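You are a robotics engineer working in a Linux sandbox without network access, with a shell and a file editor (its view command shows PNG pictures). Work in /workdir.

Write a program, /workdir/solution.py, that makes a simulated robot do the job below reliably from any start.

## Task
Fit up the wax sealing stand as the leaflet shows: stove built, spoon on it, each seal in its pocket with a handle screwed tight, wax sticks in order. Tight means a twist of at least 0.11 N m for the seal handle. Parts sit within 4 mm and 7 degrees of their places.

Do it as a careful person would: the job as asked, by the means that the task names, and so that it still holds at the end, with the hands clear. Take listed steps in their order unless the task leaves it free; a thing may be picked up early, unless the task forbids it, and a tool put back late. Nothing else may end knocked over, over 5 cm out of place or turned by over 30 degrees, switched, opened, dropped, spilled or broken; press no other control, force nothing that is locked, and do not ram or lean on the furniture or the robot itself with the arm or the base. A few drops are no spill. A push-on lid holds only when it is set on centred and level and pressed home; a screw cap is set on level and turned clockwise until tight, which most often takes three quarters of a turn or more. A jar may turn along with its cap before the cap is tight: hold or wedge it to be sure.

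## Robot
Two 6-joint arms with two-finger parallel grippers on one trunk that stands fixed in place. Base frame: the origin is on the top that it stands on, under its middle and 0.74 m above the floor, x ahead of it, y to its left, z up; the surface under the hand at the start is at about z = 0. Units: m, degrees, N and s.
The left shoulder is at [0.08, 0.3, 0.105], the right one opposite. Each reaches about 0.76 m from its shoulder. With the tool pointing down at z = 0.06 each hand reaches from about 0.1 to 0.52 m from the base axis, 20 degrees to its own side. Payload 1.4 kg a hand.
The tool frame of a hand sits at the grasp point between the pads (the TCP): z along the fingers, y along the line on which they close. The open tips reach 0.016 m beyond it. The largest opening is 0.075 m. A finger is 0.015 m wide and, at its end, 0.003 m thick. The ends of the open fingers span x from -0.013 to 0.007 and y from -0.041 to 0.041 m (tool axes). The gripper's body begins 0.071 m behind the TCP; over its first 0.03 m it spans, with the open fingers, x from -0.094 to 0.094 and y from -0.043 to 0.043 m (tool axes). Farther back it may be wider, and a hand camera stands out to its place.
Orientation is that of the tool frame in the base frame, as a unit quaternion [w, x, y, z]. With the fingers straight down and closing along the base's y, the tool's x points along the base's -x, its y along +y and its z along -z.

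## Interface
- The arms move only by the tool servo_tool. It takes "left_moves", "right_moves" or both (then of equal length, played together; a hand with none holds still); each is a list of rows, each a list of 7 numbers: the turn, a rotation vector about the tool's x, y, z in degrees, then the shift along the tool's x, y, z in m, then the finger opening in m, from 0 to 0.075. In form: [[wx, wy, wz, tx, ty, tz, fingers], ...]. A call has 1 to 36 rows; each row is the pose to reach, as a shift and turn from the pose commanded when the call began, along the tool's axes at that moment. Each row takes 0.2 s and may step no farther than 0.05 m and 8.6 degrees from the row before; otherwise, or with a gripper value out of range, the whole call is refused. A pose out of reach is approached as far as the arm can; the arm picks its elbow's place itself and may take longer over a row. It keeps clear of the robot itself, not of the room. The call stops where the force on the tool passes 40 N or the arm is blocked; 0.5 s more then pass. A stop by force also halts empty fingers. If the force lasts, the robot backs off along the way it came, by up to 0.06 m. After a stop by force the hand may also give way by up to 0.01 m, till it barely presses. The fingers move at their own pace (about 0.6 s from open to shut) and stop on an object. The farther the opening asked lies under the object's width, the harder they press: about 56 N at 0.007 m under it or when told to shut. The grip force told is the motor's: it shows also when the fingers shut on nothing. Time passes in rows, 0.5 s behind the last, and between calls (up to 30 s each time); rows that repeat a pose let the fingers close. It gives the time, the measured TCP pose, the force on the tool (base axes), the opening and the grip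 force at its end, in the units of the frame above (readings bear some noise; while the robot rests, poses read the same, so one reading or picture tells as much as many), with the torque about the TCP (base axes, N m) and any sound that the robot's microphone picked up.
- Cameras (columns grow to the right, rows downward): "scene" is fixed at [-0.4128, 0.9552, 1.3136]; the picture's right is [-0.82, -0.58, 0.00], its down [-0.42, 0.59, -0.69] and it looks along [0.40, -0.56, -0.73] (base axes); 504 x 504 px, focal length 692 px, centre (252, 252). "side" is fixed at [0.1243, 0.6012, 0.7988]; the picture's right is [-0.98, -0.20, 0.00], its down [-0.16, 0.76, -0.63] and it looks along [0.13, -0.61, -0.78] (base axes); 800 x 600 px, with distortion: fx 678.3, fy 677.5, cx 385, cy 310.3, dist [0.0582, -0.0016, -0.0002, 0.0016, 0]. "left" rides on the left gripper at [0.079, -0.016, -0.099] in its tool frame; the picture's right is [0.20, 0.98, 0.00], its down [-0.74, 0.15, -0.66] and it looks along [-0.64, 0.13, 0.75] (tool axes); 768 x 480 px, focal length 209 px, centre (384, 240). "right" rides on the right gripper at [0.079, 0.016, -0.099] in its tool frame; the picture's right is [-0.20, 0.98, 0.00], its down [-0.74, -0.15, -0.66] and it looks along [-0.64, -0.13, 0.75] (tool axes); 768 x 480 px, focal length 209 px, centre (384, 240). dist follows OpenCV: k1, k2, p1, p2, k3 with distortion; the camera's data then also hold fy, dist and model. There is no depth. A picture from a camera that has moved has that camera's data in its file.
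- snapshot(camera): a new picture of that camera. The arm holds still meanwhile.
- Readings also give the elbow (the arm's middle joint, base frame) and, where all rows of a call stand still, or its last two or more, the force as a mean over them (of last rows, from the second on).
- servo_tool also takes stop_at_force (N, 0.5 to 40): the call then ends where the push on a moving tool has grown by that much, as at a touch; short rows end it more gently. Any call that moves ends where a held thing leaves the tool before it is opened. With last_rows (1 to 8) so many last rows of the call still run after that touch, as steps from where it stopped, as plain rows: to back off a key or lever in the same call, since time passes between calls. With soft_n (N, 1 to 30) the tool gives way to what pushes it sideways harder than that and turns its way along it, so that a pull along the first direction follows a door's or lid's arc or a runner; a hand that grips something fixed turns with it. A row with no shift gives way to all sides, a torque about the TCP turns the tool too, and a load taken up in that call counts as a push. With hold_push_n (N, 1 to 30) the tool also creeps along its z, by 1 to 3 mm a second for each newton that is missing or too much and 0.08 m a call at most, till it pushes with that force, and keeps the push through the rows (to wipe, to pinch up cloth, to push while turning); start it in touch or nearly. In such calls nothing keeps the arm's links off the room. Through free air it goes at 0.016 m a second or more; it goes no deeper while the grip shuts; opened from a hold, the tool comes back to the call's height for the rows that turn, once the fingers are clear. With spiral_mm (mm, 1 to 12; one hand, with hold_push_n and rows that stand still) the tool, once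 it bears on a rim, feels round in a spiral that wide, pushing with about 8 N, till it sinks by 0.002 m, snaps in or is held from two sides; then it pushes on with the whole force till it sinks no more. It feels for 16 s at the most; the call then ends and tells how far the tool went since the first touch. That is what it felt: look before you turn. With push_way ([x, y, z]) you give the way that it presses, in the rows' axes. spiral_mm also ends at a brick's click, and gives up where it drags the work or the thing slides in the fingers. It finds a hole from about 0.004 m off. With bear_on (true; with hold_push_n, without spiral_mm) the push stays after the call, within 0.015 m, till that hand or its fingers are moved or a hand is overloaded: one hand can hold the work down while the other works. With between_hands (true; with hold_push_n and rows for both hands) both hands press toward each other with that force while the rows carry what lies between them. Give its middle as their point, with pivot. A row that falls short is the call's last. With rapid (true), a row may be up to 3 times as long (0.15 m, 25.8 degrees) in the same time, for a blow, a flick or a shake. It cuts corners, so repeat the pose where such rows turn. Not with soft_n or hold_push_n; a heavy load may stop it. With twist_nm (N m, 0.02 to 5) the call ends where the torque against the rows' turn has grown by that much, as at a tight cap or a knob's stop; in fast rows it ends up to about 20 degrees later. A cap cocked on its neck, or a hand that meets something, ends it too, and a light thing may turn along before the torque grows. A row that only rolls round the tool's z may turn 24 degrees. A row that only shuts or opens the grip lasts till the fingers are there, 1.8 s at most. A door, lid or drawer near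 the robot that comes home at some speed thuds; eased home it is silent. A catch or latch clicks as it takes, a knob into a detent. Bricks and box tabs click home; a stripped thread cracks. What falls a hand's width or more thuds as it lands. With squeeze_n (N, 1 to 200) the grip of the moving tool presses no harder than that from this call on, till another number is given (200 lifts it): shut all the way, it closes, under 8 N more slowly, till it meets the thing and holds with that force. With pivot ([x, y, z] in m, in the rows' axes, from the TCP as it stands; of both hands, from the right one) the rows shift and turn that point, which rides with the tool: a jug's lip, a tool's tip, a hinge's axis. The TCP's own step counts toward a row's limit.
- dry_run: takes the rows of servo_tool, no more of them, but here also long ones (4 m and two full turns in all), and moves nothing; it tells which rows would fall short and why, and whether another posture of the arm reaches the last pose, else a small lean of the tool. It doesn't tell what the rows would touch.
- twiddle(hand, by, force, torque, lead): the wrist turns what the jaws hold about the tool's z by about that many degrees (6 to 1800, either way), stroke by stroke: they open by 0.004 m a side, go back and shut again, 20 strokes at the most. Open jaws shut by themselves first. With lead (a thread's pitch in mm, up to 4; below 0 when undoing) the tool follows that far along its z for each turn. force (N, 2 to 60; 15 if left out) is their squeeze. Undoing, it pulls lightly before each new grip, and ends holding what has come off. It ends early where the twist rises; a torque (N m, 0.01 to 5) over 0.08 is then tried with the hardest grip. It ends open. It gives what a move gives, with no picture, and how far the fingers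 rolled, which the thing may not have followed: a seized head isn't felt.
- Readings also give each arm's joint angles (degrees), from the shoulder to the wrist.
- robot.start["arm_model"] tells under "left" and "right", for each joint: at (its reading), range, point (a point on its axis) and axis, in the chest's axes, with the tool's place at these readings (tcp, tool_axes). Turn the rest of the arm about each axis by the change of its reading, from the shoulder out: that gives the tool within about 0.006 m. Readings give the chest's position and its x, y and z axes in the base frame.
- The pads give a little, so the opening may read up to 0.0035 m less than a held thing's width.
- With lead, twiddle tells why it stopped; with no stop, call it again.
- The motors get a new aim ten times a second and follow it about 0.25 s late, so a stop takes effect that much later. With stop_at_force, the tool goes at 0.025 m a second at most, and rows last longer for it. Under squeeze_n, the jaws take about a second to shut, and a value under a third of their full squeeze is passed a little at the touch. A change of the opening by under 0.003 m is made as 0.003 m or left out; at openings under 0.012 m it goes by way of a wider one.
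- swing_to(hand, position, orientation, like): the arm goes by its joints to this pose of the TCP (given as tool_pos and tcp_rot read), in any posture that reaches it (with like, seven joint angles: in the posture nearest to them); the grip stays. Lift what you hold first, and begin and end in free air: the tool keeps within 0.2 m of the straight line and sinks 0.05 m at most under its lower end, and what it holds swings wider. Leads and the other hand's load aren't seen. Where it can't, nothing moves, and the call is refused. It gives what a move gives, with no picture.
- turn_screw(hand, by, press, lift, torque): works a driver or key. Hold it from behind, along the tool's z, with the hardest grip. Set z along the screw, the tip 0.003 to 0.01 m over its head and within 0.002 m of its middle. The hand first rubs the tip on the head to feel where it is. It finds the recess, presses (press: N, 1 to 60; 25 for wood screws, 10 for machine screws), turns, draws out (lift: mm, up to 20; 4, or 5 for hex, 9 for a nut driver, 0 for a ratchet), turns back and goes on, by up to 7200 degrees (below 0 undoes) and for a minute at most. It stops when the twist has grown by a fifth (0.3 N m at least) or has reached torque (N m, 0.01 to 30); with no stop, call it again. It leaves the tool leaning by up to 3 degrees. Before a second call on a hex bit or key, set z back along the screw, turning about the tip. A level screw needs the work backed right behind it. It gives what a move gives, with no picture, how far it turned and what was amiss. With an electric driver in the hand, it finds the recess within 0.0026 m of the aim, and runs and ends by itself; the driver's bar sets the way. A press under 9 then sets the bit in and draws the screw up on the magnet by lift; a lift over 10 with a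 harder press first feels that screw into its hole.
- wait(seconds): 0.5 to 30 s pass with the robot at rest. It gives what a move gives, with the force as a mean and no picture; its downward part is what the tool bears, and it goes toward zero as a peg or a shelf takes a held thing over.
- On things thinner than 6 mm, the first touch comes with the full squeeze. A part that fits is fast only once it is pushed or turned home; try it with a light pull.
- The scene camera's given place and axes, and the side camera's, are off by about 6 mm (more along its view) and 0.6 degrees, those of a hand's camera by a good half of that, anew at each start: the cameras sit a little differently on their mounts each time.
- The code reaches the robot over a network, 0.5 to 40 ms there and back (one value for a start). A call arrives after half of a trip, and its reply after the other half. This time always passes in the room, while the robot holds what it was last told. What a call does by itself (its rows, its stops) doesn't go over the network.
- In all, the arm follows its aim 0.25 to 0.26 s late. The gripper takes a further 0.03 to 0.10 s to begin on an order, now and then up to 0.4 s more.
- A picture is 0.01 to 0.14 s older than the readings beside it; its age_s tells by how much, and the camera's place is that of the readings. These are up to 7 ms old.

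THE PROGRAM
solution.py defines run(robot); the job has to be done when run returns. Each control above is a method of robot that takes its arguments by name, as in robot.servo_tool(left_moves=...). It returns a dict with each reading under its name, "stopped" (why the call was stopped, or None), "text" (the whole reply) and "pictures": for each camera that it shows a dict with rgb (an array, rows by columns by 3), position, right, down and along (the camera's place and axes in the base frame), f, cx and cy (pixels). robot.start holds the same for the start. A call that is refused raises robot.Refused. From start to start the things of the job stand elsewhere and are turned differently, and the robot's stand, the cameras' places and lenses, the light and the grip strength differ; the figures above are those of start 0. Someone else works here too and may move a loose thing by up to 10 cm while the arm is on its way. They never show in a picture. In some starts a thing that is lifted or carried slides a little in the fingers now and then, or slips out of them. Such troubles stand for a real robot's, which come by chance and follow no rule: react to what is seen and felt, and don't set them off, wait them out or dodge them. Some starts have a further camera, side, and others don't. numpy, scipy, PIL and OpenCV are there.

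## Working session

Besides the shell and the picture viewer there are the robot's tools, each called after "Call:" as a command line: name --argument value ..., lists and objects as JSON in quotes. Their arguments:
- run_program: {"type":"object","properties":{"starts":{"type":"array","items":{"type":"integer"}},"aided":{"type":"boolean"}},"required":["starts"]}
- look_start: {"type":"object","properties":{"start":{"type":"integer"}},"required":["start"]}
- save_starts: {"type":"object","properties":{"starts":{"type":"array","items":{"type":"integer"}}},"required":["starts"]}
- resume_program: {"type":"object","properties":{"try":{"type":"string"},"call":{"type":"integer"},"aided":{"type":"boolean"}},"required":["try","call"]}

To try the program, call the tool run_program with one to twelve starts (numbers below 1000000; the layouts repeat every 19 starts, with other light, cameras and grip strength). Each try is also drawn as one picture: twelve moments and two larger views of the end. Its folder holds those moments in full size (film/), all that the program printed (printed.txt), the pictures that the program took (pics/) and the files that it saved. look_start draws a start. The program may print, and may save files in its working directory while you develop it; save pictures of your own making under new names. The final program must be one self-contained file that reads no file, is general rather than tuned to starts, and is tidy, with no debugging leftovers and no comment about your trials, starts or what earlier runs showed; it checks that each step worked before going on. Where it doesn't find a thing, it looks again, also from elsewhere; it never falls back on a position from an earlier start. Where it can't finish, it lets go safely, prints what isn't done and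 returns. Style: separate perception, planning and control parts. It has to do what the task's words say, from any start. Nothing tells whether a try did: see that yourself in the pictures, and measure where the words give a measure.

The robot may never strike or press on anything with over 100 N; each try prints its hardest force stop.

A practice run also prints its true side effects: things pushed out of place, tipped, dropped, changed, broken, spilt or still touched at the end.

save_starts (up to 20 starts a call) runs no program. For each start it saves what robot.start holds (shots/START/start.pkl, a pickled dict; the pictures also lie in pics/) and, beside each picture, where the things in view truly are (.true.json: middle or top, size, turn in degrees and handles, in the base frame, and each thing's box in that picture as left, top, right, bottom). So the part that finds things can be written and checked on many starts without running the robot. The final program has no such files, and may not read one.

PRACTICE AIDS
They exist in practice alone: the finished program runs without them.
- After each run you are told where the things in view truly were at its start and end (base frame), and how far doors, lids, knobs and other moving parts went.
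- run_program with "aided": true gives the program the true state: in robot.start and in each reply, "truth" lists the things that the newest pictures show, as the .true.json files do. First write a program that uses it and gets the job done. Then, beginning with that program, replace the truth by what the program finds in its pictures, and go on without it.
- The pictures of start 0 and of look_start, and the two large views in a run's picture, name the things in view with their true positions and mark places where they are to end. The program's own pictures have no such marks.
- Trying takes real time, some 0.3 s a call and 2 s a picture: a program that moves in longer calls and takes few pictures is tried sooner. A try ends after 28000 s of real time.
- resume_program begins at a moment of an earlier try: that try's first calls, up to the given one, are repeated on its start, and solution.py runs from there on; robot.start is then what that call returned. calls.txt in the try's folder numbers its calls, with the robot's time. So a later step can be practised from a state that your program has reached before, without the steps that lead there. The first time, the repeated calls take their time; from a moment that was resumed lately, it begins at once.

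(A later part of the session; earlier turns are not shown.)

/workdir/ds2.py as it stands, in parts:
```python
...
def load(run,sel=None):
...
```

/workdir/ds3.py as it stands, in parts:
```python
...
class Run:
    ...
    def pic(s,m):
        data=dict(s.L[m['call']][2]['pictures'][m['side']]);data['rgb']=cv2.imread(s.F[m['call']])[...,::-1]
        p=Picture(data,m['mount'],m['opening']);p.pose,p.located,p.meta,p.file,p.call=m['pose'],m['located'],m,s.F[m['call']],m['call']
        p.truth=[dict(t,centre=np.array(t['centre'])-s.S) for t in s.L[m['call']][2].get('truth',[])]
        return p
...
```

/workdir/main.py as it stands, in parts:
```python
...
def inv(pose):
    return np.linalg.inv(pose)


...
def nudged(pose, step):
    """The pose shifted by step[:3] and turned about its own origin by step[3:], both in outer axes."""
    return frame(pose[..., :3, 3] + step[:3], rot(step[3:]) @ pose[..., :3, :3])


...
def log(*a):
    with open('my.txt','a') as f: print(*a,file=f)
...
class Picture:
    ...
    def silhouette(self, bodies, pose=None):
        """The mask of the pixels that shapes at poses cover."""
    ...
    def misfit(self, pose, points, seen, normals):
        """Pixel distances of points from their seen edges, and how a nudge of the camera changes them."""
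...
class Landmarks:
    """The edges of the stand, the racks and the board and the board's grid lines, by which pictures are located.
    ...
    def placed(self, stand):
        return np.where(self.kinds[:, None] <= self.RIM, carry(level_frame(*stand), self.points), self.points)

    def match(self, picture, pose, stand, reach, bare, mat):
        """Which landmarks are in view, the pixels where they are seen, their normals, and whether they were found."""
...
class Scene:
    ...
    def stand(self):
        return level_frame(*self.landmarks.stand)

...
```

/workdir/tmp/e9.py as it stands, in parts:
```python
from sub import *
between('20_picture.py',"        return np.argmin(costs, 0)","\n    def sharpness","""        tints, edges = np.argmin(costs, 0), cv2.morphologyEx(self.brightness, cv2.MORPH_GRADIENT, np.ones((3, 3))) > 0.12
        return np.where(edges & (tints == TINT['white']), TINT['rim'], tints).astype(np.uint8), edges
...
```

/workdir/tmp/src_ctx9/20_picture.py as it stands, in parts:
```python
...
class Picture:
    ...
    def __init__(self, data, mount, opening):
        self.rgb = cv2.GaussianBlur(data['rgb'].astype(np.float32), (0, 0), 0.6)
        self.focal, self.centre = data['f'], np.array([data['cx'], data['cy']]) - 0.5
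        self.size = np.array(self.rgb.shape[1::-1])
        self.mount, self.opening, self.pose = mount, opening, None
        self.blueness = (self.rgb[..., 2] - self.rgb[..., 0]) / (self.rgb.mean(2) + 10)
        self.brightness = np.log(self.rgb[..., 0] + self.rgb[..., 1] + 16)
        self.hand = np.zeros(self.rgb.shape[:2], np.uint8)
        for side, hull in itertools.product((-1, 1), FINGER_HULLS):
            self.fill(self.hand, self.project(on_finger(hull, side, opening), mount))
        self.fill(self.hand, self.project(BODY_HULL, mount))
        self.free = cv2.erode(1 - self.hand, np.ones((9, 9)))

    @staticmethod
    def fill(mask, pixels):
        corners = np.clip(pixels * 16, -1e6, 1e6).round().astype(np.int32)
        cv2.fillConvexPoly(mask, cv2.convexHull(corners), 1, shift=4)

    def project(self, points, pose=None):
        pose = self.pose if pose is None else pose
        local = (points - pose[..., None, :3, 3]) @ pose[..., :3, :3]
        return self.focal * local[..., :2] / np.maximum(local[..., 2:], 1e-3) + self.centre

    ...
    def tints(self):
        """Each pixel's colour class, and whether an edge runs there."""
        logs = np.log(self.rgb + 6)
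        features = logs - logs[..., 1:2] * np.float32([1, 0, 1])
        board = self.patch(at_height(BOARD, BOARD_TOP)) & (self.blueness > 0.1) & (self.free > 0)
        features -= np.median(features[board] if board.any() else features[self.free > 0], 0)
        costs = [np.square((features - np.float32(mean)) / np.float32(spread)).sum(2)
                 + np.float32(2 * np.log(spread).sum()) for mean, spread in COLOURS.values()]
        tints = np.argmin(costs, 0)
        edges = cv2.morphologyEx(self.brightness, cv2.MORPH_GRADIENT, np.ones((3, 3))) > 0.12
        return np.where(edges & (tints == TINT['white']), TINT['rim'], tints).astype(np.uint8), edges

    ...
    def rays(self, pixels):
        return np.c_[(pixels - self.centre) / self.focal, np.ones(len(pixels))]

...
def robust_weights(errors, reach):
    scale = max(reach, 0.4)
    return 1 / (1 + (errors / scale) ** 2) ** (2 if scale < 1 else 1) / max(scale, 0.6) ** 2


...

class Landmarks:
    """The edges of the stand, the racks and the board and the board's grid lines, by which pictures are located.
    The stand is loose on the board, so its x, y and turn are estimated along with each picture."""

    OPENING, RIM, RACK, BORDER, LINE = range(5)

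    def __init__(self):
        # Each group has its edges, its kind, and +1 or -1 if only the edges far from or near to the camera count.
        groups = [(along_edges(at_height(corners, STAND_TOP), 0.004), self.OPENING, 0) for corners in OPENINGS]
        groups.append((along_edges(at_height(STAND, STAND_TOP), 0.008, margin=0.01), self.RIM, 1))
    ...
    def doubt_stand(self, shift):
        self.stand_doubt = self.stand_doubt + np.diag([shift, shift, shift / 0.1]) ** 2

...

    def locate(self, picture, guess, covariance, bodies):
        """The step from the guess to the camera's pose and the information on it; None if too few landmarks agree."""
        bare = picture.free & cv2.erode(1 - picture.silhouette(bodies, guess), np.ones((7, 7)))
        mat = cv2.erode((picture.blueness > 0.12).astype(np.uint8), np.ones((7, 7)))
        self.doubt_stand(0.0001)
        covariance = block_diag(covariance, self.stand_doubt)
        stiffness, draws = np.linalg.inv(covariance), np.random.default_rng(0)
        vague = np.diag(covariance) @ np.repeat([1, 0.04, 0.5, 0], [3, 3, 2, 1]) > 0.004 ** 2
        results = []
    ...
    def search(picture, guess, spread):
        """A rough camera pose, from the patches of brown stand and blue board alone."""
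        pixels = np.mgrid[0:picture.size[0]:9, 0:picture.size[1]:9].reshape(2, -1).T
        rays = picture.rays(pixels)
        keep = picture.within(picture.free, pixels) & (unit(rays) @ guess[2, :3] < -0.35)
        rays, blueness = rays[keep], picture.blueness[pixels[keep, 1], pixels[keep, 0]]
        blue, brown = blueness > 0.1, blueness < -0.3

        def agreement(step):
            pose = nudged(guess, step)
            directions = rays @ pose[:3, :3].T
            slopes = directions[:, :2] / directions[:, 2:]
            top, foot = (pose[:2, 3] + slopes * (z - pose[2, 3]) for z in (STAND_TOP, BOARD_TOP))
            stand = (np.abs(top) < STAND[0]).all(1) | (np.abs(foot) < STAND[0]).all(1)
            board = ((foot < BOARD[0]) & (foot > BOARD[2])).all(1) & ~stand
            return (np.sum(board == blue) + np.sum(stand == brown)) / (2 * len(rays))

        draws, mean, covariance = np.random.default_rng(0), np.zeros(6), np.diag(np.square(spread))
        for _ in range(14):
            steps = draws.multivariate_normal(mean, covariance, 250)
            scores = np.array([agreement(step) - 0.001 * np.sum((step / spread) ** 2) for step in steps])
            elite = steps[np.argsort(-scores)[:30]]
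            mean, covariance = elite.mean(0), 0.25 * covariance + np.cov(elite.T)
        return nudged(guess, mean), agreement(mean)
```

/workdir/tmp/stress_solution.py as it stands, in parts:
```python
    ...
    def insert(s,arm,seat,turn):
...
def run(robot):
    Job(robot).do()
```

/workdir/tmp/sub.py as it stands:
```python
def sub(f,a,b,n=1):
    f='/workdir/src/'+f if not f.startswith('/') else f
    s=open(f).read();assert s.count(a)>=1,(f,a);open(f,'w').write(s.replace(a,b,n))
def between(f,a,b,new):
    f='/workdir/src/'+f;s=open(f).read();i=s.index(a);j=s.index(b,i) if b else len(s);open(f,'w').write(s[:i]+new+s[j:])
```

```bash
cd /workdir; cat > tmp/d5.py <<'E'
from ds3 import *
np.set_printoptions(precision=2)
L=Landmarks()
def share(p):
    p.blueness-=np.median(p.blueness[p.hand>0])
    mat = cv2.erode((p.blueness > 0.17).astype(np.uint8), np.ones((7, 7)))
    u,seen,nor,found=L.match(p,p.pose,p.meta['stand'],2,p.free,mat)
    e,_=p.misfit(p.pose,L.placed(p.meta['stand'])[u],seen,nor)
    return np.bincount(L.kinds[u][found&(abs(e)<.7)],minlength=5),np.bincount(L.kinds[u],minlength=5)
out=[]
for d in sorted(glob.glob('/workdir/runs/02[23]*')):
    n=d.split('/')[-1]
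    R=Run(n)
    for i,m in enumerate(R.M):
        if n=='023_start1014' and i>40: break
        if i<24 or i%3==0:
            a,b=share(R.pic(m));out.append((n,i,m['call'],m['side'],m['located'],a,b,m['counts']))
pickle.dump(out,open('tmp/shares.pkl','wb'))
E
time ./py tmp/d5.py; cat > tmp/d6.py <<'E'
import pickle,numpy as np
np.set_printoptions(precision=2,suppress=True,linewidth=200)
out=pickle.load(open('tmp/shares.pkl','rb'))
s=np.array([o[5].sum()/max(o[6].sum(),1) for o in out]);print(len(s),np.percentile(s,[.5,1,2,5,10,25,50,75,95]))
for i in np.argsort(s)[:70]: print(out[i][:5],out[i][5],out[i][6],out[i][7],'%.2f'%s[i])
E
./py tmp/d6.py
```

```text
1650 [0.05 0.1  0.19 0.48 0.54 0.64 0.71 0.77 0.85]
('023_start1014', 20, 48, 'left', False) [0 0 1 1 1] [ 0  0 63 42 69] [0 0 2 1 1] 0.02
('023_start1014', 12, 32, 'left', False) [0 0 1 2 2] [  0  10  97  51 116] [0 0 3 2 6] 0.02
('023_start1014', 30, 68, 'left', False) [0 0 2 0 7] [ 33  10  61  26 170] [ 0  0  1  0 10] 0.03
('023_start1014', 13, 34, 'left', False) [0 1 1 0 5] [ 8 18 57 48 61] [3 0 1 1 5] 0.04
('023_start1014', 21, 50, 'left', False) [0 0 1 1 4] [ 0  0 45 39 77] [ 0  0  0  3 23] 0.04
('023_start1014', 17, 42, 'left', False) [0 0 1 0 7] [ 0  6 74 44 85] [ 0  1  1  2 21] 0.04
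('023_start1014', 16, 40, 'left', False) [4 1 3 0 2] [75 25 64 41 54] [3 1 4 3 1] 0.04
('023_start1014', 14, 36, 'left', False) [0 1 2 6 6] [98 41 65 52 54] [7 4 2 7 9] 0.05
('023_start1014', 18, 44, 'left', False) [0 1 3 6 6] [ 26  38 100  60  77] [ 0  1 11  6  5] 0.05
('023_start1014', 24, 56, 'left', False) [0 0 3 1 6] [ 0  9 68 37 58] [ 0  0  3  0 17] 0.06
('023_start1014', 19, 46, 'left', True) [ 1  8 10  2  8] [132  63 104  39 142] [ 1  8 12  2  9] 0.06
('023_start1012', 180, 480, 'right', False) [0 0 0 0 2] [ 0  0  0 12 17] [ 0  0  0  0 16] 0.07
('023_start1014', 27, 62, 'left', True) [ 1  8  2  3 18] [ 55  57  79  38 221] [ 1 10  1  3 21] 0.07
('023_start1014', 15, 38, 'left', False) [ 7  3  1  6 10] [142  72  40  40  59] [ 6  1  1  9 10] 0.08
('023_start1014', 39, 88, 'left', False) [ 0  0  0  0 18] [  0   0  43  42 131] [ 0  0  0  0 24] 0.08
('023_start1014', 23, 54, 'left', False) [0 0 0 0 4] [ 0  0  3 21 19] [0 0 1 0 3] 0.09
('022_start38', 147, 373, 'right', False) [5 1 0 0 0] [46 10  0  5  0] [0 4 0 3 0] 0.10
('023_start38', 153, 402, 'right', False) [0 0 0 0 3] [ 0  0  0 11 17] [0 0 0 0 5] 0.11
('022_start38', 144, 366, 'right', False) [0 0 0 0 3] [ 0  0  0 10 17] [0 0 0 0 6] 0.11
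('023_start1012', 174, 462, 'right', False) [11  1  0  0  0] [84 20  0  4  0] [4 7 0 0 0] 0.11
('022_start43', 120, 283, 'right', False) [7 0 0 0 0] [59  2  0  0  0] [0 0 0 0 0] 0.11
('023_start1014', 1, 6, 'left', True) [16 10 12  0 18] [152  63 104   9 153] [12  9 11  0 17] 0.12
('023_start40', 195, 518, 'right', False) [3 0 0 0 5] [20  0  0  8 37] [ 0  0  0  0 24] 0.12
('023_start1012', 132, 330, 'right', False) [8 0 0 0 0] [61  1  0  0  0] [0 1 0 0 0] 0.13
('023_start1011', 252, 640, 'right', False) [2 0 0 5 1] [40  1  0  9 10] [0 0 0 7 3] 0.13
('023_start1014', 3, 10, 'left', True) [11  9 14  1 35] [152  61 104  28 146] [12 10 13  0 36] 0.14
('023_start1011', 261, 662, 'right', False) [0 0 0 1 3] [ 0  0  0 12 13] [ 0  0  0  2 10] 0.16
('023_start1014', 2, 8, 'left', True) [ 9  5 10  6 60] [122  31  98  46 243] [10  4 11  6 60] 0.17
('022_start35', 138, 357, 'right', False) [0 0 0 0 5] [ 0  0  0 11 19] [ 0  0  0  2 10] 0.17
('022_start41', 183, 481, 'right', False) [0 0 0 0 1] [0 0 0 0 6] [0 0 0 0 1] 0.17
('022_start35', 111, 263, 'right', False) [11  1  0  0  0] [68  3  0  0  0] [0 2 0 0 0] 0.17
('023_start1014', 22, 52, 'left', True) [ 0  0 12  0 37] [  0   0  88  50 134] [ 0  0 12  0 39] 0.18
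('023_start43', 117, 273, 'right', False) [12  0  0  0  0] [63  2  0  0  1] [0 0 0 0 0] 0.18
('023_start1011', 258, 655, 'right', False) [6 0 0 5 1] [36  8  0  9  9] [0 2 0 3 9] 0.19
('023_start1014', 0, 4, 'left', True) [10  8 11  2 91] [121  46 104  35 319] [11  8  9  1 91] 0.20
('023_start1014', 11, 30, 'left', True) [ 0  0  1  0 51] [  0   0  52  48 152] [ 0  0  1  0 61] 0.21
('022_start41', 180, 475, 'right', False) [ 2  0  0  0 13] [37  0  0  4 28] [ 0  0  0  2 17] 0.22
('023_start1012', 150, 397, 'right', False) [ 0  0  0 12  5] [ 0  0  0 21 35] [ 0  0  0 16 13] 0.30
('023_start1012', 2, 8, 'left', True) [ 17   7   7  19 107] [119  24  80  48 222] [ 18   6   7  20 107] 0.32
('022_start46', 192, 507, 'right', True) [39 31  0 11 56] [148  74   0  45 142] [ 2 23  0  8 56] 0.33
('022_start41', 195, 531, 'right', True) [35 30  0  4 61] [144  74   0  46 114] [ 0 22  0  2 60] 0.34
('023_start43', 2, 8, 'left', True) [ 27   3  21  18 108] [126  26  77  47 220] [ 23   3  20  19 109] 0.36
('022_start39', 156, 403, 'right', False) [0 0 0 0 4] [ 0  0  0  0 11] [0 0 0 0 7] 0.36
('023_start1013', 171, 434, 'right', True) [ 2 12  0  0 31] [50 13  0 10 49] [ 0  4  0  0 31] 0.37
('022_start41', 192, 516, 'right', True) [38 34  0  8 61] [147  74   0  46 115] [ 0 23  0  4 59] 0.37
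('022_start46', 201, 552, 'right', True) [47 29  0 10 65] [147  73   0  45 141] [ 0 22  0  7 66] 0.37
('022_start46', 198, 537, 'right', True) [47 28  0 13 66] [148  74   0  45 142] [ 6 23  0  7 68] 0.38
('022_start41', 189, 501, 'right', True) [44 34  0  4 63] [147  75   0  45 114] [ 0 24  0  3 62] 0.38
('022_start35', 108, 257, 'right', True) [23 27  0  1 19] [92 46  0 14 29] [ 0 25  0  1 19] 0.39
('023_start40', 171, 434, 'right', False) [12  2  0  3 13] [44  2  0 12 19] [ 0  2  0  3 15] 0.39
('022_start46', 195, 522, 'right', True) [50 29  0  9 75] [147  73   0  45 143] [ 4 21  0  7 74] 0.40
('023_start1011', 303, 798, 'right', True) [42 25  0  9 89] [147  74   0  45 146] [ 4 21  0  8 89] 0.40
('022_start41', 267, 705, 'left', True) [26  0 28  0 17] [96  8 51  2 19] [ 5  1 27  0 17] 0.40
('022_start41', 186, 489, 'right', True) [56 36  0  4 63] [152  76   0  42 124] [ 2 26  0  2 62] 0.40
('023_start40', 210, 556, 'right', True) [46 27  0 10 81] [140  74   0  45 141] [ 4 21  0  7 80] 0.41
('023_start40', 216, 586, 'right', True) [56 28  0 10 73] [143  73   0  45 139] [ 9 22  0  7 73] 0.42
('023_start1011', 297, 768, 'right', True) [48 28  0 10 86] [148  75   0  45 142] [ 5 23  0  8 86] 0.42
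('023_start40', 219, 601, 'right', True) [50 27  0  9 83] [144  73   0  45 139] [ 7 22  0  7 84] 0.42
('022_start35', 168, 459, 'right', True) [41 32  0 19 76] [140  69   0  48 138] [ 8 24  0 17 75] 0.43
('022_start46', 174, 452, 'right', True) [43 53  0 16 43] [137  64   0  38 125] [10 52  0 16 44] 0.43
('023_start1011', 306, 813, 'right', True) [48 27  0  9 90] [147  74   0  45 141] [ 3 21  0  9 90] 0.43
('022_start35', 171, 474, 'right', True) [43 34  0 14 81] [141  71   0  48 141] [14 27  0 13 80] 0.43
('022_start35', 174, 489, 'right', True) [45 33  0 15 79] [141  70   0  48 139] [13 27  0 11 79] 0.43
('023_start1011', 300, 783, 'right', True) [53 27  0  8 91] [148  75   0  45 144] [ 5 22  0  7 91] 0.43
('023_start40', 213, 571, 'right', True) [59 27  0 10 81] [142  73   0  45 143] [ 6 22  0  8 80] 0.44
('022_start46', 177, 467, 'right', True) [41 53  0 23 40] [134  65   0  38 120] [10 52  0 23 44] 0.44
('022_start35', 177, 504, 'right', True) [41 35  0 17 85] [141  70   0  48 140] [12 26  0 15 85] 0.45
('022_start46', 168, 422, 'right', True) [42 56  0 12 53] [135  66   0  38 124] [11 52  0 14 54] 0.45
('023_start38', 195, 536, 'right', True) [47 35  0 15 88] [140  70   0  46 153] [11 27  0 12 88] 0.45
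('023_start38', 132, 324, 'right', True) [33 50  0 25 61] [129  63   3  40 133] [12 48  0 24 61] 0.46
real	0m42.263s
user	0m36.776s
sys	0m2.944s
```

```bash
cd /workdir; cat replay.py; cat tmp/sub.py; cat build.sh; cat tmp/release.py; cat src/37_find.py
```

```text
"""replay a run's log through solution.py (replies in order, regardless of arguments); to catch python errors offline"""
import sys,pickle,os,importlib.util
sys.path.insert(0,'/workdir')
L=pickle.load(open(sys.argv[1]+'/log.pkl','rb'))
class R:
    start=L[0][2];i=0
    class Refused(Exception):pass
    def __getattr__(s,n):
        def f(**k):
            R.i+=1
            if R.i>=len(L): raise SystemExit('end of log')
            assert L[R.i][0]==n,(R.i,n,L[R.i][0]);return L[R.i][2]
        return f
spec=importlib.util.spec_from_file_location('sol','/workdir/solution.py');m=importlib.util.module_from_spec(spec);spec.loader.exec_module(m)
os.makedirs('/workdir/tmp/rp',exist_ok=True);os.chdir('/workdir/tmp/rp');open('my.txt','w').close()
try: m.run(R())
finally: print(open('my.txt').read())
def sub(f,a,b,n=1):
    f='/workdir/src/'+f if not f.startswith('/') else f
    s=open(f).read();assert s.count(a)>=1,(f,a);open(f,'w').write(s.replace(a,b,n))
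def between(f,a,b,new):
    f='/workdir/src/'+f;s=open(f).read();i=s.index(a);j=s.index(b,i) if b else len(s);open(f,'w').write(s[:i]+new+s[j:])
#!/bin/sh
cd /workdir; cat src/[0-9]*.py > main.py
import ast,glob,re
src=''.join(open(f).read() for f in sorted(glob.glob('/workdir/src/[0-9]*.py')) if '01_dev' not in f)
def is_dev(n): return isinstance(n,ast.Expr) and isinstance(n.value,ast.Call) and getattr(n.value.func,'id','') in('log','dev_cap')
drop=set()
for n in ast.walk(ast.parse(src)):
    if is_dev(n): drop|=set(range(n.lineno,n.end_lineno+1))
lines=[l for i,l in enumerate(src.split('\n'),1) if i not in drop and not l.endswith('# DEV')]
s='\n'.join(lines)
for a,b in [(' or FORCE_WITNESS','')]:
    assert a in s,a;s=s.replace(a,b)
s=s.rstrip('\n')+'\n'
ast.parse(s);open('/workdir/final.py','w').write(s)
L=s.split('\n');print(len(L),'lines;',{w:sum(len(l)>w for l in L) for w in (100,110,120,130,140)})
class Finder:
    """Finds parts in located pictures: their colours suggest poses, and their edges settle them."""

    # A point that is seen against a backdrop of some tint lies before it only above this height.
    TOPS = np.array([{'walnut': STAND_TOP, 'beech': RACK_TOP, 'hidden': np.inf}.get(name, -np.inf) for name in TINT])

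    LIKENESS = np.array([[1 if a == b else 0.4 if {a, b} in AKIN else -0.3 for a in TINT] for b in TINT])

    def __init__(self, scene, pictures):
        self.scene, self.pictures, self.draws = scene, pictures, np.random.default_rng(len(pictures))
        self.grounds = [self.empty_ground(picture) for picture in pictures]
        self.claim(scene.loose())

    def empty_ground(self, picture):
        """The tint that each pixel would have with no parts about."""
        ground = np.full(picture.hand.shape, TINT['white'], np.uint8)
        ground[picture.patch(at_height(BOARD, BOARD_TOP))] = TINT['board']
        ground[picture.patch(at_height(BOARD_LABEL, BOARD_TOP))] = TINT['white']
        ground[picture.silhouette([(FITTINGS_SHAPE, np.eye(4))]) > 0] = TINT['beech']
        ground[picture.silhouette([(STAND_SHAPE, self.scene.stand)]) > 0] = TINT['walnut']
        hidden = cv2.morphologyEx(ground, cv2.MORPH_GRADIENT, np.ones((3, 3))) | 1 - picture.free
        hidden |= picture.silhouette([(ROBOT_SHAPE, self.scene.robot), self.scene.leaflet])
        hidden[[0, -1]], hidden[:, [0, -1]] = 1, 1
        near = picture.patch(at_height(ring(0.3) + picture.pose[:2, 3], 0)) & picture.patch(at_height(TABLE, 0))
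        ground[(hidden > 0) | ~near] = TINT['hidden']
        return ground

    def claim(self, bodies):
        for picture, ground in zip(self.pictures, self.grounds):
            ground[cv2.dilate(picture.silhouette(bodies), np.ones((3, 3))) > 0] = TINT['hidden']

    def votes(self, kind, poses):
        """For each pose and spot, the sum of the pictures' votes for it, and the number of pictures that see it."""
        points, tints = carry(poses, kind.spots[:, :3]), kind.spots[:, 3].astype(int)
        total, count = np.zeros((2, *points.shape[:2]))
        for picture, ground in zip(self.pictures, self.grounds):
            near = np.linalg.norm(poses[:, :2, 3] - picture.pose[:2, 3], axis=1) < 0.33
            pixels = np.clip(picture.project(points[near]).round(), 0, picture.size - 1).astype(int)
            seen, rim, behind = (image[pixels[..., 1], pixels[..., 0]] for image in (*picture.tints, ground))
            shown = points[near, :, 2] > self.TOPS[behind]
            votes = np.where(seen == behind, -1.0 * (seen != tints), self.LIKENESS[seen, tints])
            total[near] += shown * np.where(tints == TINT['rim'], 2.0 * rim - 1, votes)
            count[near] += shown
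        return total, count

    def colour(self, kind, poses):
        """How well the colours bear out poses, from -1 to 1."""
        total, count = self.votes(kind, poses)
        return (total / (count + 0.6)).sum(1) / np.maximum((count > 0).sum(1), 0.7 * len(kind.spots))

    def suggest(self, kind, rest):
        """Poses at rest that put one of the kind's spots on a pixel of its tint."""
        poses = [np.zeros((0, 4, 4))]
        for (picture, ground), tint in itertools.product(zip(self.pictures, self.grounds), np.unique(kind.spots[:, 3])):
            marked = (picture.tints[0] == tint) & (ground != tint) & (ground != TINT['hidden'])
            _, patches, sizes, _ = cv2.connectedComponentsWithStats(marked.astype(np.uint8))
            pixels = np.argwhere(patches)
            if len(pixels):
                chances = 1 / (sizes[patches[patches > 0], cv2.CC_STAT_AREA] + 400)
                count = min(len(pixels), 8000 // len(self.pictures))
                pixels = self.draws.choice(pixels, count, p=chances / chances.sum())
                yaws, tilts = self.draws.uniform(0, 2 * np.pi, count), self.draws.normal(size=(count, 3)) ** 3
                drawn = frame(rotation=rot(tilts.clip(-4, 4) * rad([6, 6, 0])) @ spin(Z, yaws)) @ rest
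                spot = carry(drawn, self.draws.choice(kind.spots[kind.spots[:, 3] == tint, None, :3], count))[:, 0]
                level = np.where(ground[tuple(pixels.T)] == TINT['walnut'], STAND_TOP, BOARD_TOP)
                place = picture.on_level(pixels[:, ::-1], (level + spot[:, 2])[:, None])
                poses.append(self.scene.dropped(kind, shifted(drawn, place - spot)))
        return np.concatenate(poses)

    def polish(self, kind, poses):
        """Shake poses, keeping for each what the colours like best."""
        for size in (1, 0.7, 0.35) if len(poses) else ():
            steps = size * self.draws.normal(size=(60, len(poses), 6)) * np.r_[0.004, 0.004, 0, rad([9, 9, 12])]
            steps[0], steps[:30, :, 3:5] = 0, 0
            middles = carry(poses, kind.middle)
            tries = frame(middles + steps[..., :3], rot(steps[..., 3:])) @ frame(-middles) @ poses
            tries = self.scene.dropped(kind, tries.reshape(-1, 4, 4))
            scores = (self.colour(kind, tries) - 0.15 * kind.lean(tries)).reshape(steps.shape[:2])
            poses = tries.reshape(-1, len(poses), 4, 4)[scores.argmax(0), np.arange(len(poses))]
        return poses

    def best(self, kind, poses, count, least):
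        """The poses that the colours like best, no two of them alike."""
        scores, chosen = self.colour(kind, poses), []
        middles = carry(poses, kind.middle)
        while len(chosen) < count and scores.max(initial=-1) > least:
            chosen.append(scores.argmax())
            scores[np.linalg.norm(middles - middles[chosen[-1]], axis=1) < 0.012] = -1
        return poses[chosen]

    def levelled(self, kind, pose):
        """The rest on level ground that is nearest to a pose."""
        up = pose[:3, :3] @ kind.nearest_up(pose)
        return self.scene.dropped(kind, turned(pose, turn_between(up, Z), carry(pose, kind.middle)))

    def shaken(self, kind, pose):
        turn = pose[:3, :3] @ (self.draws.normal(size=3) * np.minimum(0.006 / kind.reach, rad(20)))
        return shifted(turned(pose, turn, carry(pose, kind.middle)), self.draws.normal(size=3) * [0.002, 0.002, 0.001])

    def fit_loose(self, kind, pose):
        """Settle a rough pose by the edges: at rest on level ground, unless it fits clearly better tilted or aloft."""
        def fit_resting(guess):
            guess = self.levelled(kind, guess)
            return self.scene.examine(kind, guess, kind.doubt(guess, [0.003, 0.003, 0.0004], [0.5, 0.5, 6]), pictures)

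        def fit_free(guess):
            return self.scene.examine(kind, guess, kind.doubt(guess, [0.003, 0.003, 0.002], [8] * 3), pictures)

        pictures, support = sharpest(self.pictures, kind, pose), attrgetter('support')
        level = fit_resting(pose)
        if 0.2 < level.support < 0.6:  # a block looks much the same from each side
            bulk = carry(level.pose, kind.spots[:, :3].mean(0))
            guesses = [turned(level.pose, turn * Z, bulk) for turn in rad([90, 180, 270])]
            level = max(level, *map(fit_resting, guesses), key=support)
        for k in range(10):
            if 0.04 * (k - 2) < level.support < 0.72 - 0.015 * k:
                level = max(level, fit_resting(self.shaken(kind, (pose, level.pose)[k % 2])), key=support)
        best = max(level, fit_free(pose), key=support)
        for k in range(36):
            if min(0.025 * (k - 4), 0.36) < best.support < 0.7 - 0.004 * k:
                start = (pose, best.pose, level.pose, best.pose)[k % 4]
                best = max(best, fit_free(self.shaken(kind, start)), key=support)
        level = max(level, fit_resting(best.pose), key=support)
        aloft = abs(self.scene.dropped(kind, best.pose)[2, 3] - best.pose[2, 3]) > 0.002
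        return best if best.support > level.support + 0.06 + 0.06 * aloft else level

    def fit_seated(self, seat):
        """Fit a part in a seat, unless it fits clearly better stuck above it or askew."""
        kind, pose = seat.kind, self.scene.stand @ seat.pose
        pictures = sharpest(self.pictures, kind, pose)
        fits = [self.scene.examine(kind, shifted(pose, -drop * Z), seat.doubt, pictures) for drop in {0, seat.thread}]
        fits = [(0, fit) for fit in fits if fit.support > seat.borne_out]
        for rise in np.arange(0.004, seat.depth + 0.003, 0.003):
            stuck = shifted(pose, rise * Z)
            fits.append((0.05, self.scene.examine(kind, stuck, seat.doubt, pictures)))
            fits += [(0.1, self.scene.examine(kind, guess, kind.doubt(guess, [0.002] * 3, [6] * 3), pictures))
                     for guess in (self.shaken(kind, stuck) for _ in range(4))]
        return max(fits, key=lambda option: option[1].support - option[0])[1]

    def fits(self, kind):
        """Fits of a kind of part: in a seat or the rack, where one was last seen, then at rest anywhere."""
        lasts = [part.last for part in self.scene.parts if part.kind is kind and part.last is not None]
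        for seat in SEATS:
            apart = [np.linalg.norm((last - self.scene.stand @ seat.pose)[:2, 3]) for last in lasts]
            if seat.kind is kind and not self.scene.occupant(seat) and min(apart, default=1) < 0.04:
                yield self.fit_seated(seat)
        stored = self.best(kind, kind.stores, 3, 0)
        for pose in stored:
            covariance = doubt([0.0004] * 3, [2, 2, 2], lever=0.008 * Z)
            yield self.scene.examine(kind, pose, covariance, sharpest(self.pictures, kind, pose))
        known = self.best(kind, np.reshape([*stored, *lasts], (-1, 4, 4)), 3, 0)
        yield from (self.fit_loose(kind, pose) for pose in [*known, *self.polish(kind, known)])
        for rest in kind.rests:
            poses = self.suggest(kind, rest)
            for count in (40, 10):
                poses = self.polish(kind, self.best(kind, poses, count, -0.3))
            yield from (self.fit_loose(kind, pose) for pose in self.best(kind, poses, 4, 0.15))

    def is_usual(self, kind, pose):
        """Whether a part sits in a seat, stands in its rack, or rests in its usual way."""
        homes = [self.scene.stand @ seat.pose for seat in SEATS if seat.kind is kind] + list(kind.stores)
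        return (any(kind.near(pose, home, 0.005, 5) for home in homes)
                or not kind.rack and kind.lean(pose) < rad(3) and abs((pose - kind.rests[0])[2, 2]) < 0.3)

    def likeliest(self, kind):
        """How sure the surest sighting of a part of a kind is (0 if there is none), and its fit."""
        best = (0, None)
        for fit in self.fits(kind):
            colour, usual = self.colour(kind, fit.pose[None])[0], self.is_usual(kind, fit.pose)
            seated = any(seat.snapped(inv(self.scene.stand) @ fit.pose) is not None
                         for seat in SEATS if seat.kind is kind)
            colour += 0.4 * (seated and fit.support > 0.55)  # little of it shows against the parts beneath
            log('     ', kind.name, (carry(fit.pose, kind.middle) * 1e3).round(), fit.pose[2, :3], fit.count, '%.2f %.2f' % (fit.support, colour), usual)
            if fit.support > BORNE_OUT + 0.02 and colour > 0.25:
                best = max(best, (fit.support * np.sqrt(colour) - 0.06 * (not usual), fit), key=itemgetter(0))
            if best[0] > (0.38 if kind.rack else 0.5):
                break
        return best

    def find(self, parts):
        """Give poses to those of some lost parts that the pictures show. Parts that look alike vie for a sighting."""
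        for _, group in itertools.groupby(parts, lambda part: part.kind.name.split()[-1]):
            group, sightings = list(group), {}
            while group:
                sightings = {kind: sightings.get(kind) or self.likeliest(kind)
                             for kind in dict.fromkeys(part.kind for part in group)}
                kind, (sure, fit) = max(sightings.items(), key=lambda item: item[1][0])
                if sure <= 0:
                    break
                part = next(part for part in group if part.kind is kind)
                lying = frame(rotation=spin(Z, heading(fit.pose[:3, 2]))) @ LYING
                part.pose, part.last = kind.aligned(fit.pose, lying), None
                part.doubt = fit.covariance + kind.doubt(fit.pose, [0.0004, 0.0004, 0.0002], [0.2, 0.2, 1])
                group.remove(part)
                self.claim([(kind.shape, fit.pose)])
                sightings = {kind: (sure, other) for kind, (sure, other) in sightings.items()
                             if sure <= 0 or np.linalg.norm((other.pose - fit.pose)[:3, 3]) > 0.03}
```

```bash
cd /workdir; cp -r src tmp/src_ctx10; mkdir -p tmp/old && cp main.py xp.py dev.py tmp/old/ && sed "s#'/workdir'#'/workdir/tmp/old'#" tmp/stress_solution.py > tmp/old/sol.py
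cat > tmp/rp_locate.py <<'E'
"""replay a run through the old code and dump the arguments of each locate"""
import sys,pickle,os,glob,cv2,numpy as np
sys.path.insert(0,'/workdir/tmp/old')
n=sys.argv[1];d='/workdir/runs/'+n
L=pickle.load(open(d+'/log.pkl','rb'))
files=[f for f in sorted(glob.glob(d+'/pics/*.png'),key=lambda f:int(f.split('/')[-1].split('_')[0])) if '/000_' not in f]
F=dict(zip([i for i,l in enumerate(L) if l[0]=='snapshot'],files))
class R:
    start=L[0][2];i=0
    class Refused(Exception):pass
    def __getattr__(s,name):
        def f(**k):
            R.i+=1
            if R.i>=min(len(L),int(sys.argv[2])): raise SystemExit('end of log')
            if L[R.i][0]!=name: raise SystemExit('deviates at %d'%R.i)
            r=dict(L[R.i][2])
            if name=='snapshot': r['pictures']={k['camera']:dict(r['pictures'][k['camera']],rgb=cv2.imread(F[R.i])[...,::-1].copy())}
            return r
        return f
os.makedirs('/workdir/tmp/rp/'+n,exist_ok=True);os.chdir('/workdir/tmp/rp/'+n);open('my.txt','w').close()
import sol,main
D=[]
_l=main.Landmarks.locate
def locate(s,picture,guess,cov,bodies):
    bare=picture.free & cv2.erode(1 - picture.silhouette(bodies, guess), np.ones((7, 7)))
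    rec=dict(call=R.i,guess=guess,cov=cov,bare=np.packbits(bare),stand=s.stand.copy(),sd=s.stand_doubt.copy())
    r=_l(s,picture,guess,cov,bodies);rec.update(step=r and r[0],counts=picture.counts,after=s.stand.copy());D.append(rec);return r
main.Landmarks.locate=locate
try: sol.run(R())
finally: pickle.dump(D,open('locs.pkl','wb'));print(n,R.i,len(L),len(D))
E
(for n in 023_start1012 023_start40; do ./py tmp/rp_locate.py $n 9999; done > tmp/rp1.txt 2>&1 &) ; (for n in 023_start43 023_start39; do ./py tmp/rp_locate.py $n 9999; done > tmp/rp2.txt 2>&1 &); sleep 60; cat tmp/rp1.txt tmp/rp2.txt; wc -l tmp/rp/023*/my.txt; cat src/30_fit.py
```

```text
   95 tmp/rp/023_start1012/my.txt
  122 tmp/rp/023_start43/my.txt
  217 total
def match_edges(shape, pose, picture, camera, reach, screens):
    """A shape's edge points in view, the pixels where they are seen, their normals and their strengths."""
    points, directions = shape.outline(carry(inv(pose), camera[:3, 3]))
    outer = carry(pose, points)
    pixels, tangents, _ = picture.edge_frames(outer, directions @ pose[:3, :3].T, camera)
    shown = picture.within(picture.free, pixels) & ((outer - camera[:3, 3]) @ camera[:3, 2] > 0.02)
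    for screen, place in screens:
        if shown.any():
            shown[shown] = ~screen.crosses(carry(inv(place), outer[shown]), carry(inv(place), camera[:3, 3]))
    if not shown.any():
        return points[shown], pixels[shown], pixels[shown], np.zeros(0)
    seen, strengths = find_steps(picture.rgb, pixels[shown], tangents[shown], reach)
    return points[shown], seen, normals_of(tangents[shown]), strengths


@dataclass
class Fit:
    pose: np.ndarray
    covariance: np.ndarray
    count: int      # edge points in view
    support: float  # the share of them that the pictures bear out


def fit_shape(shape, guess, covariance, views, screens=(), play=0.0005, reaches=(4, 3, 2, 1.5), start=None):
    """Fit a shape's edges to views, given as pictures with camera poses that may each be off by some play.
    Screens are shapes that may hide it."""
    stiffness = block_diag(np.linalg.inv(covariance), np.eye(3 * len(views)) / play ** 2)
    pose, offsets = guess if start is None else start, np.zeros((len(views), 3))
    for reach in reaches:
        matches = [match_edges(shape, pose, picture, shifted(camera, offset), reach, screens)
                   for (picture, camera), offset in zip(views, offsets)]
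        levers, strengths = np.vstack([match[0] for match in matches]), np.concatenate([match[3] for match in matches])
        for scale in (reach / 2, reach / 3, reach / 4):
            errors, slopes = zip(*[picture.misfit(shifted(camera, offset), carry(pose, points), seen, normals)
                                   for (picture, camera), offset, (points, seen, normals, _)
                                   in zip(views, offsets, matches)])
            by_views = block_diag(*[slope[:, :3] for slope in slopes])
            errors, slopes = np.concatenate(errors), -np.vstack(slopes)[:, :3]
            slopes = np.c_[slopes, np.cross(levers @ pose[:3, :3].T, slopes), by_views]
            weighted = slopes.T * (robust_weights(errors, scale) * np.clip(strengths / 0.15 - 0.3, 0, 1) / 6)
            left = np.linalg.inv(weighted @ slopes + stiffness)
            step = -left @ (weighted @ errors + stiffness @ np.r_[gap(pose, guess), offsets.ravel()])
            pose, offsets = nudged(pose, step[:6]), offsets + step[6:].reshape(-1, 3)
    borne_out = np.clip(strengths / 0.1 - 0.4, 0, 1) * np.exp(-(errors / 0.9) ** 2)
    return Fit(pose, left[:6, :6], len(errors), borne_out.sum() / (len(errors) + 3))


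def fit_in_hand(kind, pose, views, screens, tries):
    """Two fits of a held part, all in the tool's frame: where it was, and the best of some tries as if it had slid."""
    def attempt(slide, turn, **options):
        covariance = doubt([slide, 0.0003, slide], [0.5, turn, 0.5], lever=-pose[:3, 3])
        if kind.roller is not None:
            covariance += doubt([0] * 3, [2 * turn, 0, 0], pose[:3, :3], pose[:3, :3] @ kind.roller)
        if options:
            step = draws.multivariate_normal(np.zeros(6), covariance / 2)
            options['start'] = nudged(options['start'], step * draws.choice([0.4, 1]))
        return fit_shape(kind.shape, pose, covariance, views, screens, 0.0001, **options)

    kept = best = attempt(0.0007, 1.5)
    draws = np.random.default_rng(0)
    for _ in range(tries * (kept.support < 0.75)):
        fit = attempt(0.004, 8, start=best.pose, reaches=(8, 5, 3, 2, 1.5)[draws.integers(3):])
        best = fit if fit.support > best.support and fit.count > 0.7 * kept.count else best
    return kept, best
```

```bash
cd /workdir; cat > tmp/e.py <<'E'
from sub import *
sub('20_picture.py',"""        self.blueness = (self.rgb[..., 2] - self.rgb[..., 0]) / (self.rgb.mean(2) + 10)
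        self.brightness""","        self.brightness")
sub('20_picture.py',"""        self.free = cv2.erode(1 - self.hand, np.ones((9, 9)))
""","""        self.free = cv2.erode(1 - self.hand, np.ones((9, 9)))
        self.blueness = (self.rgb[..., 2] - self.rgb[..., 0]) / (self.rgb.mean(2) + 10)
        self.blueness -= np.median(self.blueness[self.hand > 0])  # the hand is grey, so it shows the colour cast
        self.blue = self.blueness > 0.17
""")
sub('20_picture.py',"(self.blueness > 0.1) & (self.free > 0)","self.blue & (self.free > 0)")
sub('20_picture.py',"""        rays, blueness = rays[keep], picture.blueness[pixels[keep, 1], pixels[keep, 0]]
        blue, brown = blueness > 0.1, blueness < -0.3
""","""        rays, (columns, rows) = rays[keep], pixels[keep].T
        blue, brown = picture.blue[rows, columns], picture.blueness[rows, columns] < -0.25
""")
sub('20_picture.py','''class Landmarks:
''','''@dataclass
class Alignment:
    step: np.ndarray         # of the camera from its guess, then of the stand
    stiffness: np.ndarray    # what was known of that step before
    information: np.ndarray  # what the picture adds
    count: int               # landmarks that agree
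    share: float             # of those in view; the grid lines repeat, so the other edges must agree by themselves too
    merit: float
    counts: np.ndarray  # DEV


class Landmarks:
''')
between('20_picture.py',"    def locate(self","    @staticmethod\n    def search",'''    def align(self, picture, guess, covariance, step, reaches, masks):
        """Fit the camera's and the stand's poses to the landmarks, beginning a step away from what is expected."""
        stiffness = np.linalg.inv(covariance)
        for reach in reaches:
            usable, seen, normals, found = self.match(picture, nudged(guess, step[:6]), self.stand + step[6:],
                                                      reach, *masks)
            for scale in (reach / 2, reach / 4, reach / 6):
                points, kinds = self.placed(self.stand + step[6:])[usable], self.kinds[usable]
                errors, slopes = picture.misfit(nudged(guess, step[:6]), points, seen, normals)
                by_stand = -np.c_[slopes[:, :2], np.cross(points, slopes[:, :3])[:, 2]]
                slopes = np.c_[slopes, by_stand * (kinds[:, None] <= self.RIM)]
                weighted = slopes.T * (robust_weights(errors, scale) * found / 4)
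                information = weighted @ slopes
                step = step - np.linalg.solve(information + stiffness, weighted @ errors + stiffness @ step)
        agree, edges = found & (np.abs(errors) < 0.7), kinds != self.LINE
        share = min((group.sum() + 8) / (len(group) + 12) for group in (agree, agree[edges]))
        merit = agree.sum() + agree[edges].sum() - 2 * step @ stiffness @ step
        return Alignment(step, stiffness, information, agree.sum(), share, merit
                         , np.bincount(kinds[agree], minlength=5)  # DEV
                         )

    def locate(self, picture, guess, covariance, bodies):
        """The step from the guess to the camera's pose and the information on it; None if too few landmarks agree."""
        masks = (picture.free & cv2.erode(1 - picture.silhouette(bodies, guess), np.ones((7, 7))),
                 cv2.erode(picture.blue.astype(np.uint8), np.ones((7, 7))))
        self.doubt_stand(0.0001)
        best = self.align(picture, guess, block_diag(covariance, self.stand_doubt), np.zeros(9), (5, 3, 2), masks)
        # Where the landmarks disagree, the arm may be further off than it should be, or the stand has been shoved.
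        wide = block_diag(3 * covariance, self.stand_doubt + np.diag([0.002, 0.002, 0.02]) ** 2)
        to_beat = best.merit + 25
        for step in np.random.default_rng(0).multivariate_normal(np.zeros(9), wide, 24) * np.linspace(0, 1, 24)[:, None] ** 0.5:
            if best.share < 0.55:
                other = self.align(picture, guess, wide, step, (8, 6, 4, 3, 2), masks)
                best, to_beat = (other, other.merit) if other.merit > to_beat else (best, to_beat)
        picture.counts = np.r_[best.counts, int(100 * best.share)]  # DEV
        if best.count < 30 or best.share < 0.3:
            return None
        left = np.linalg.inv(best.information + best.stiffness)
        self.stand, self.stand_doubt = self.stand + best.step[6:], left[6:, 6:]
        return best.step[:6], np.linalg.inv(left[:6, :6]) - best.stiffness[:6, :6]

''')
E
cd tmp && ../py e.py && cd .. && ./build.sh; sleep 240; cat tmp/rp1.txt tmp/rp2.txt; wc -l tmp/rp/023*/my.txt
```

```text
Trouble: injected drop.
Trouble: injected drop.
Trouble: stopped in row 26 (right hand): the held thing left the tool; the commanded pose is now the measured one.
Trouble: injected drop.
Trouble: injected drop.
The stand is fitted up.
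023_start1012 819 820 298
Trouble: stopped in row 10 (left hand): the held thing left the tool; the commanded pose is now the measured one.
Trouble: the tea light has slipped out.
Trouble: stopped in row 6 (right hand): the held thing left the tool; the commanded pose is now the measured one.
Trouble: the red wax stick does not go in.
The stand is fitted up.
023_start40 866 867 322
The stand is fitted up.
023_start43 693 694 259
Trouble: stopped in row 5 (right hand): the held thing left the tool; the commanded pose is now the measured one.
Trouble: the seal handle is not where it was.
Trouble: stopped in row 5 (right hand): the held thing left the tool; the commanded pose is now the measured one.
The stand is fitted up.
023_start39 752 753 276
   504 tmp/rp/023_start1012/my.txt
   426 tmp/rp/023_start39/my.txt
   467 tmp/rp/023_start40/my.txt
   429 tmp/rp/023_start43/my.txt
  1826 total
```

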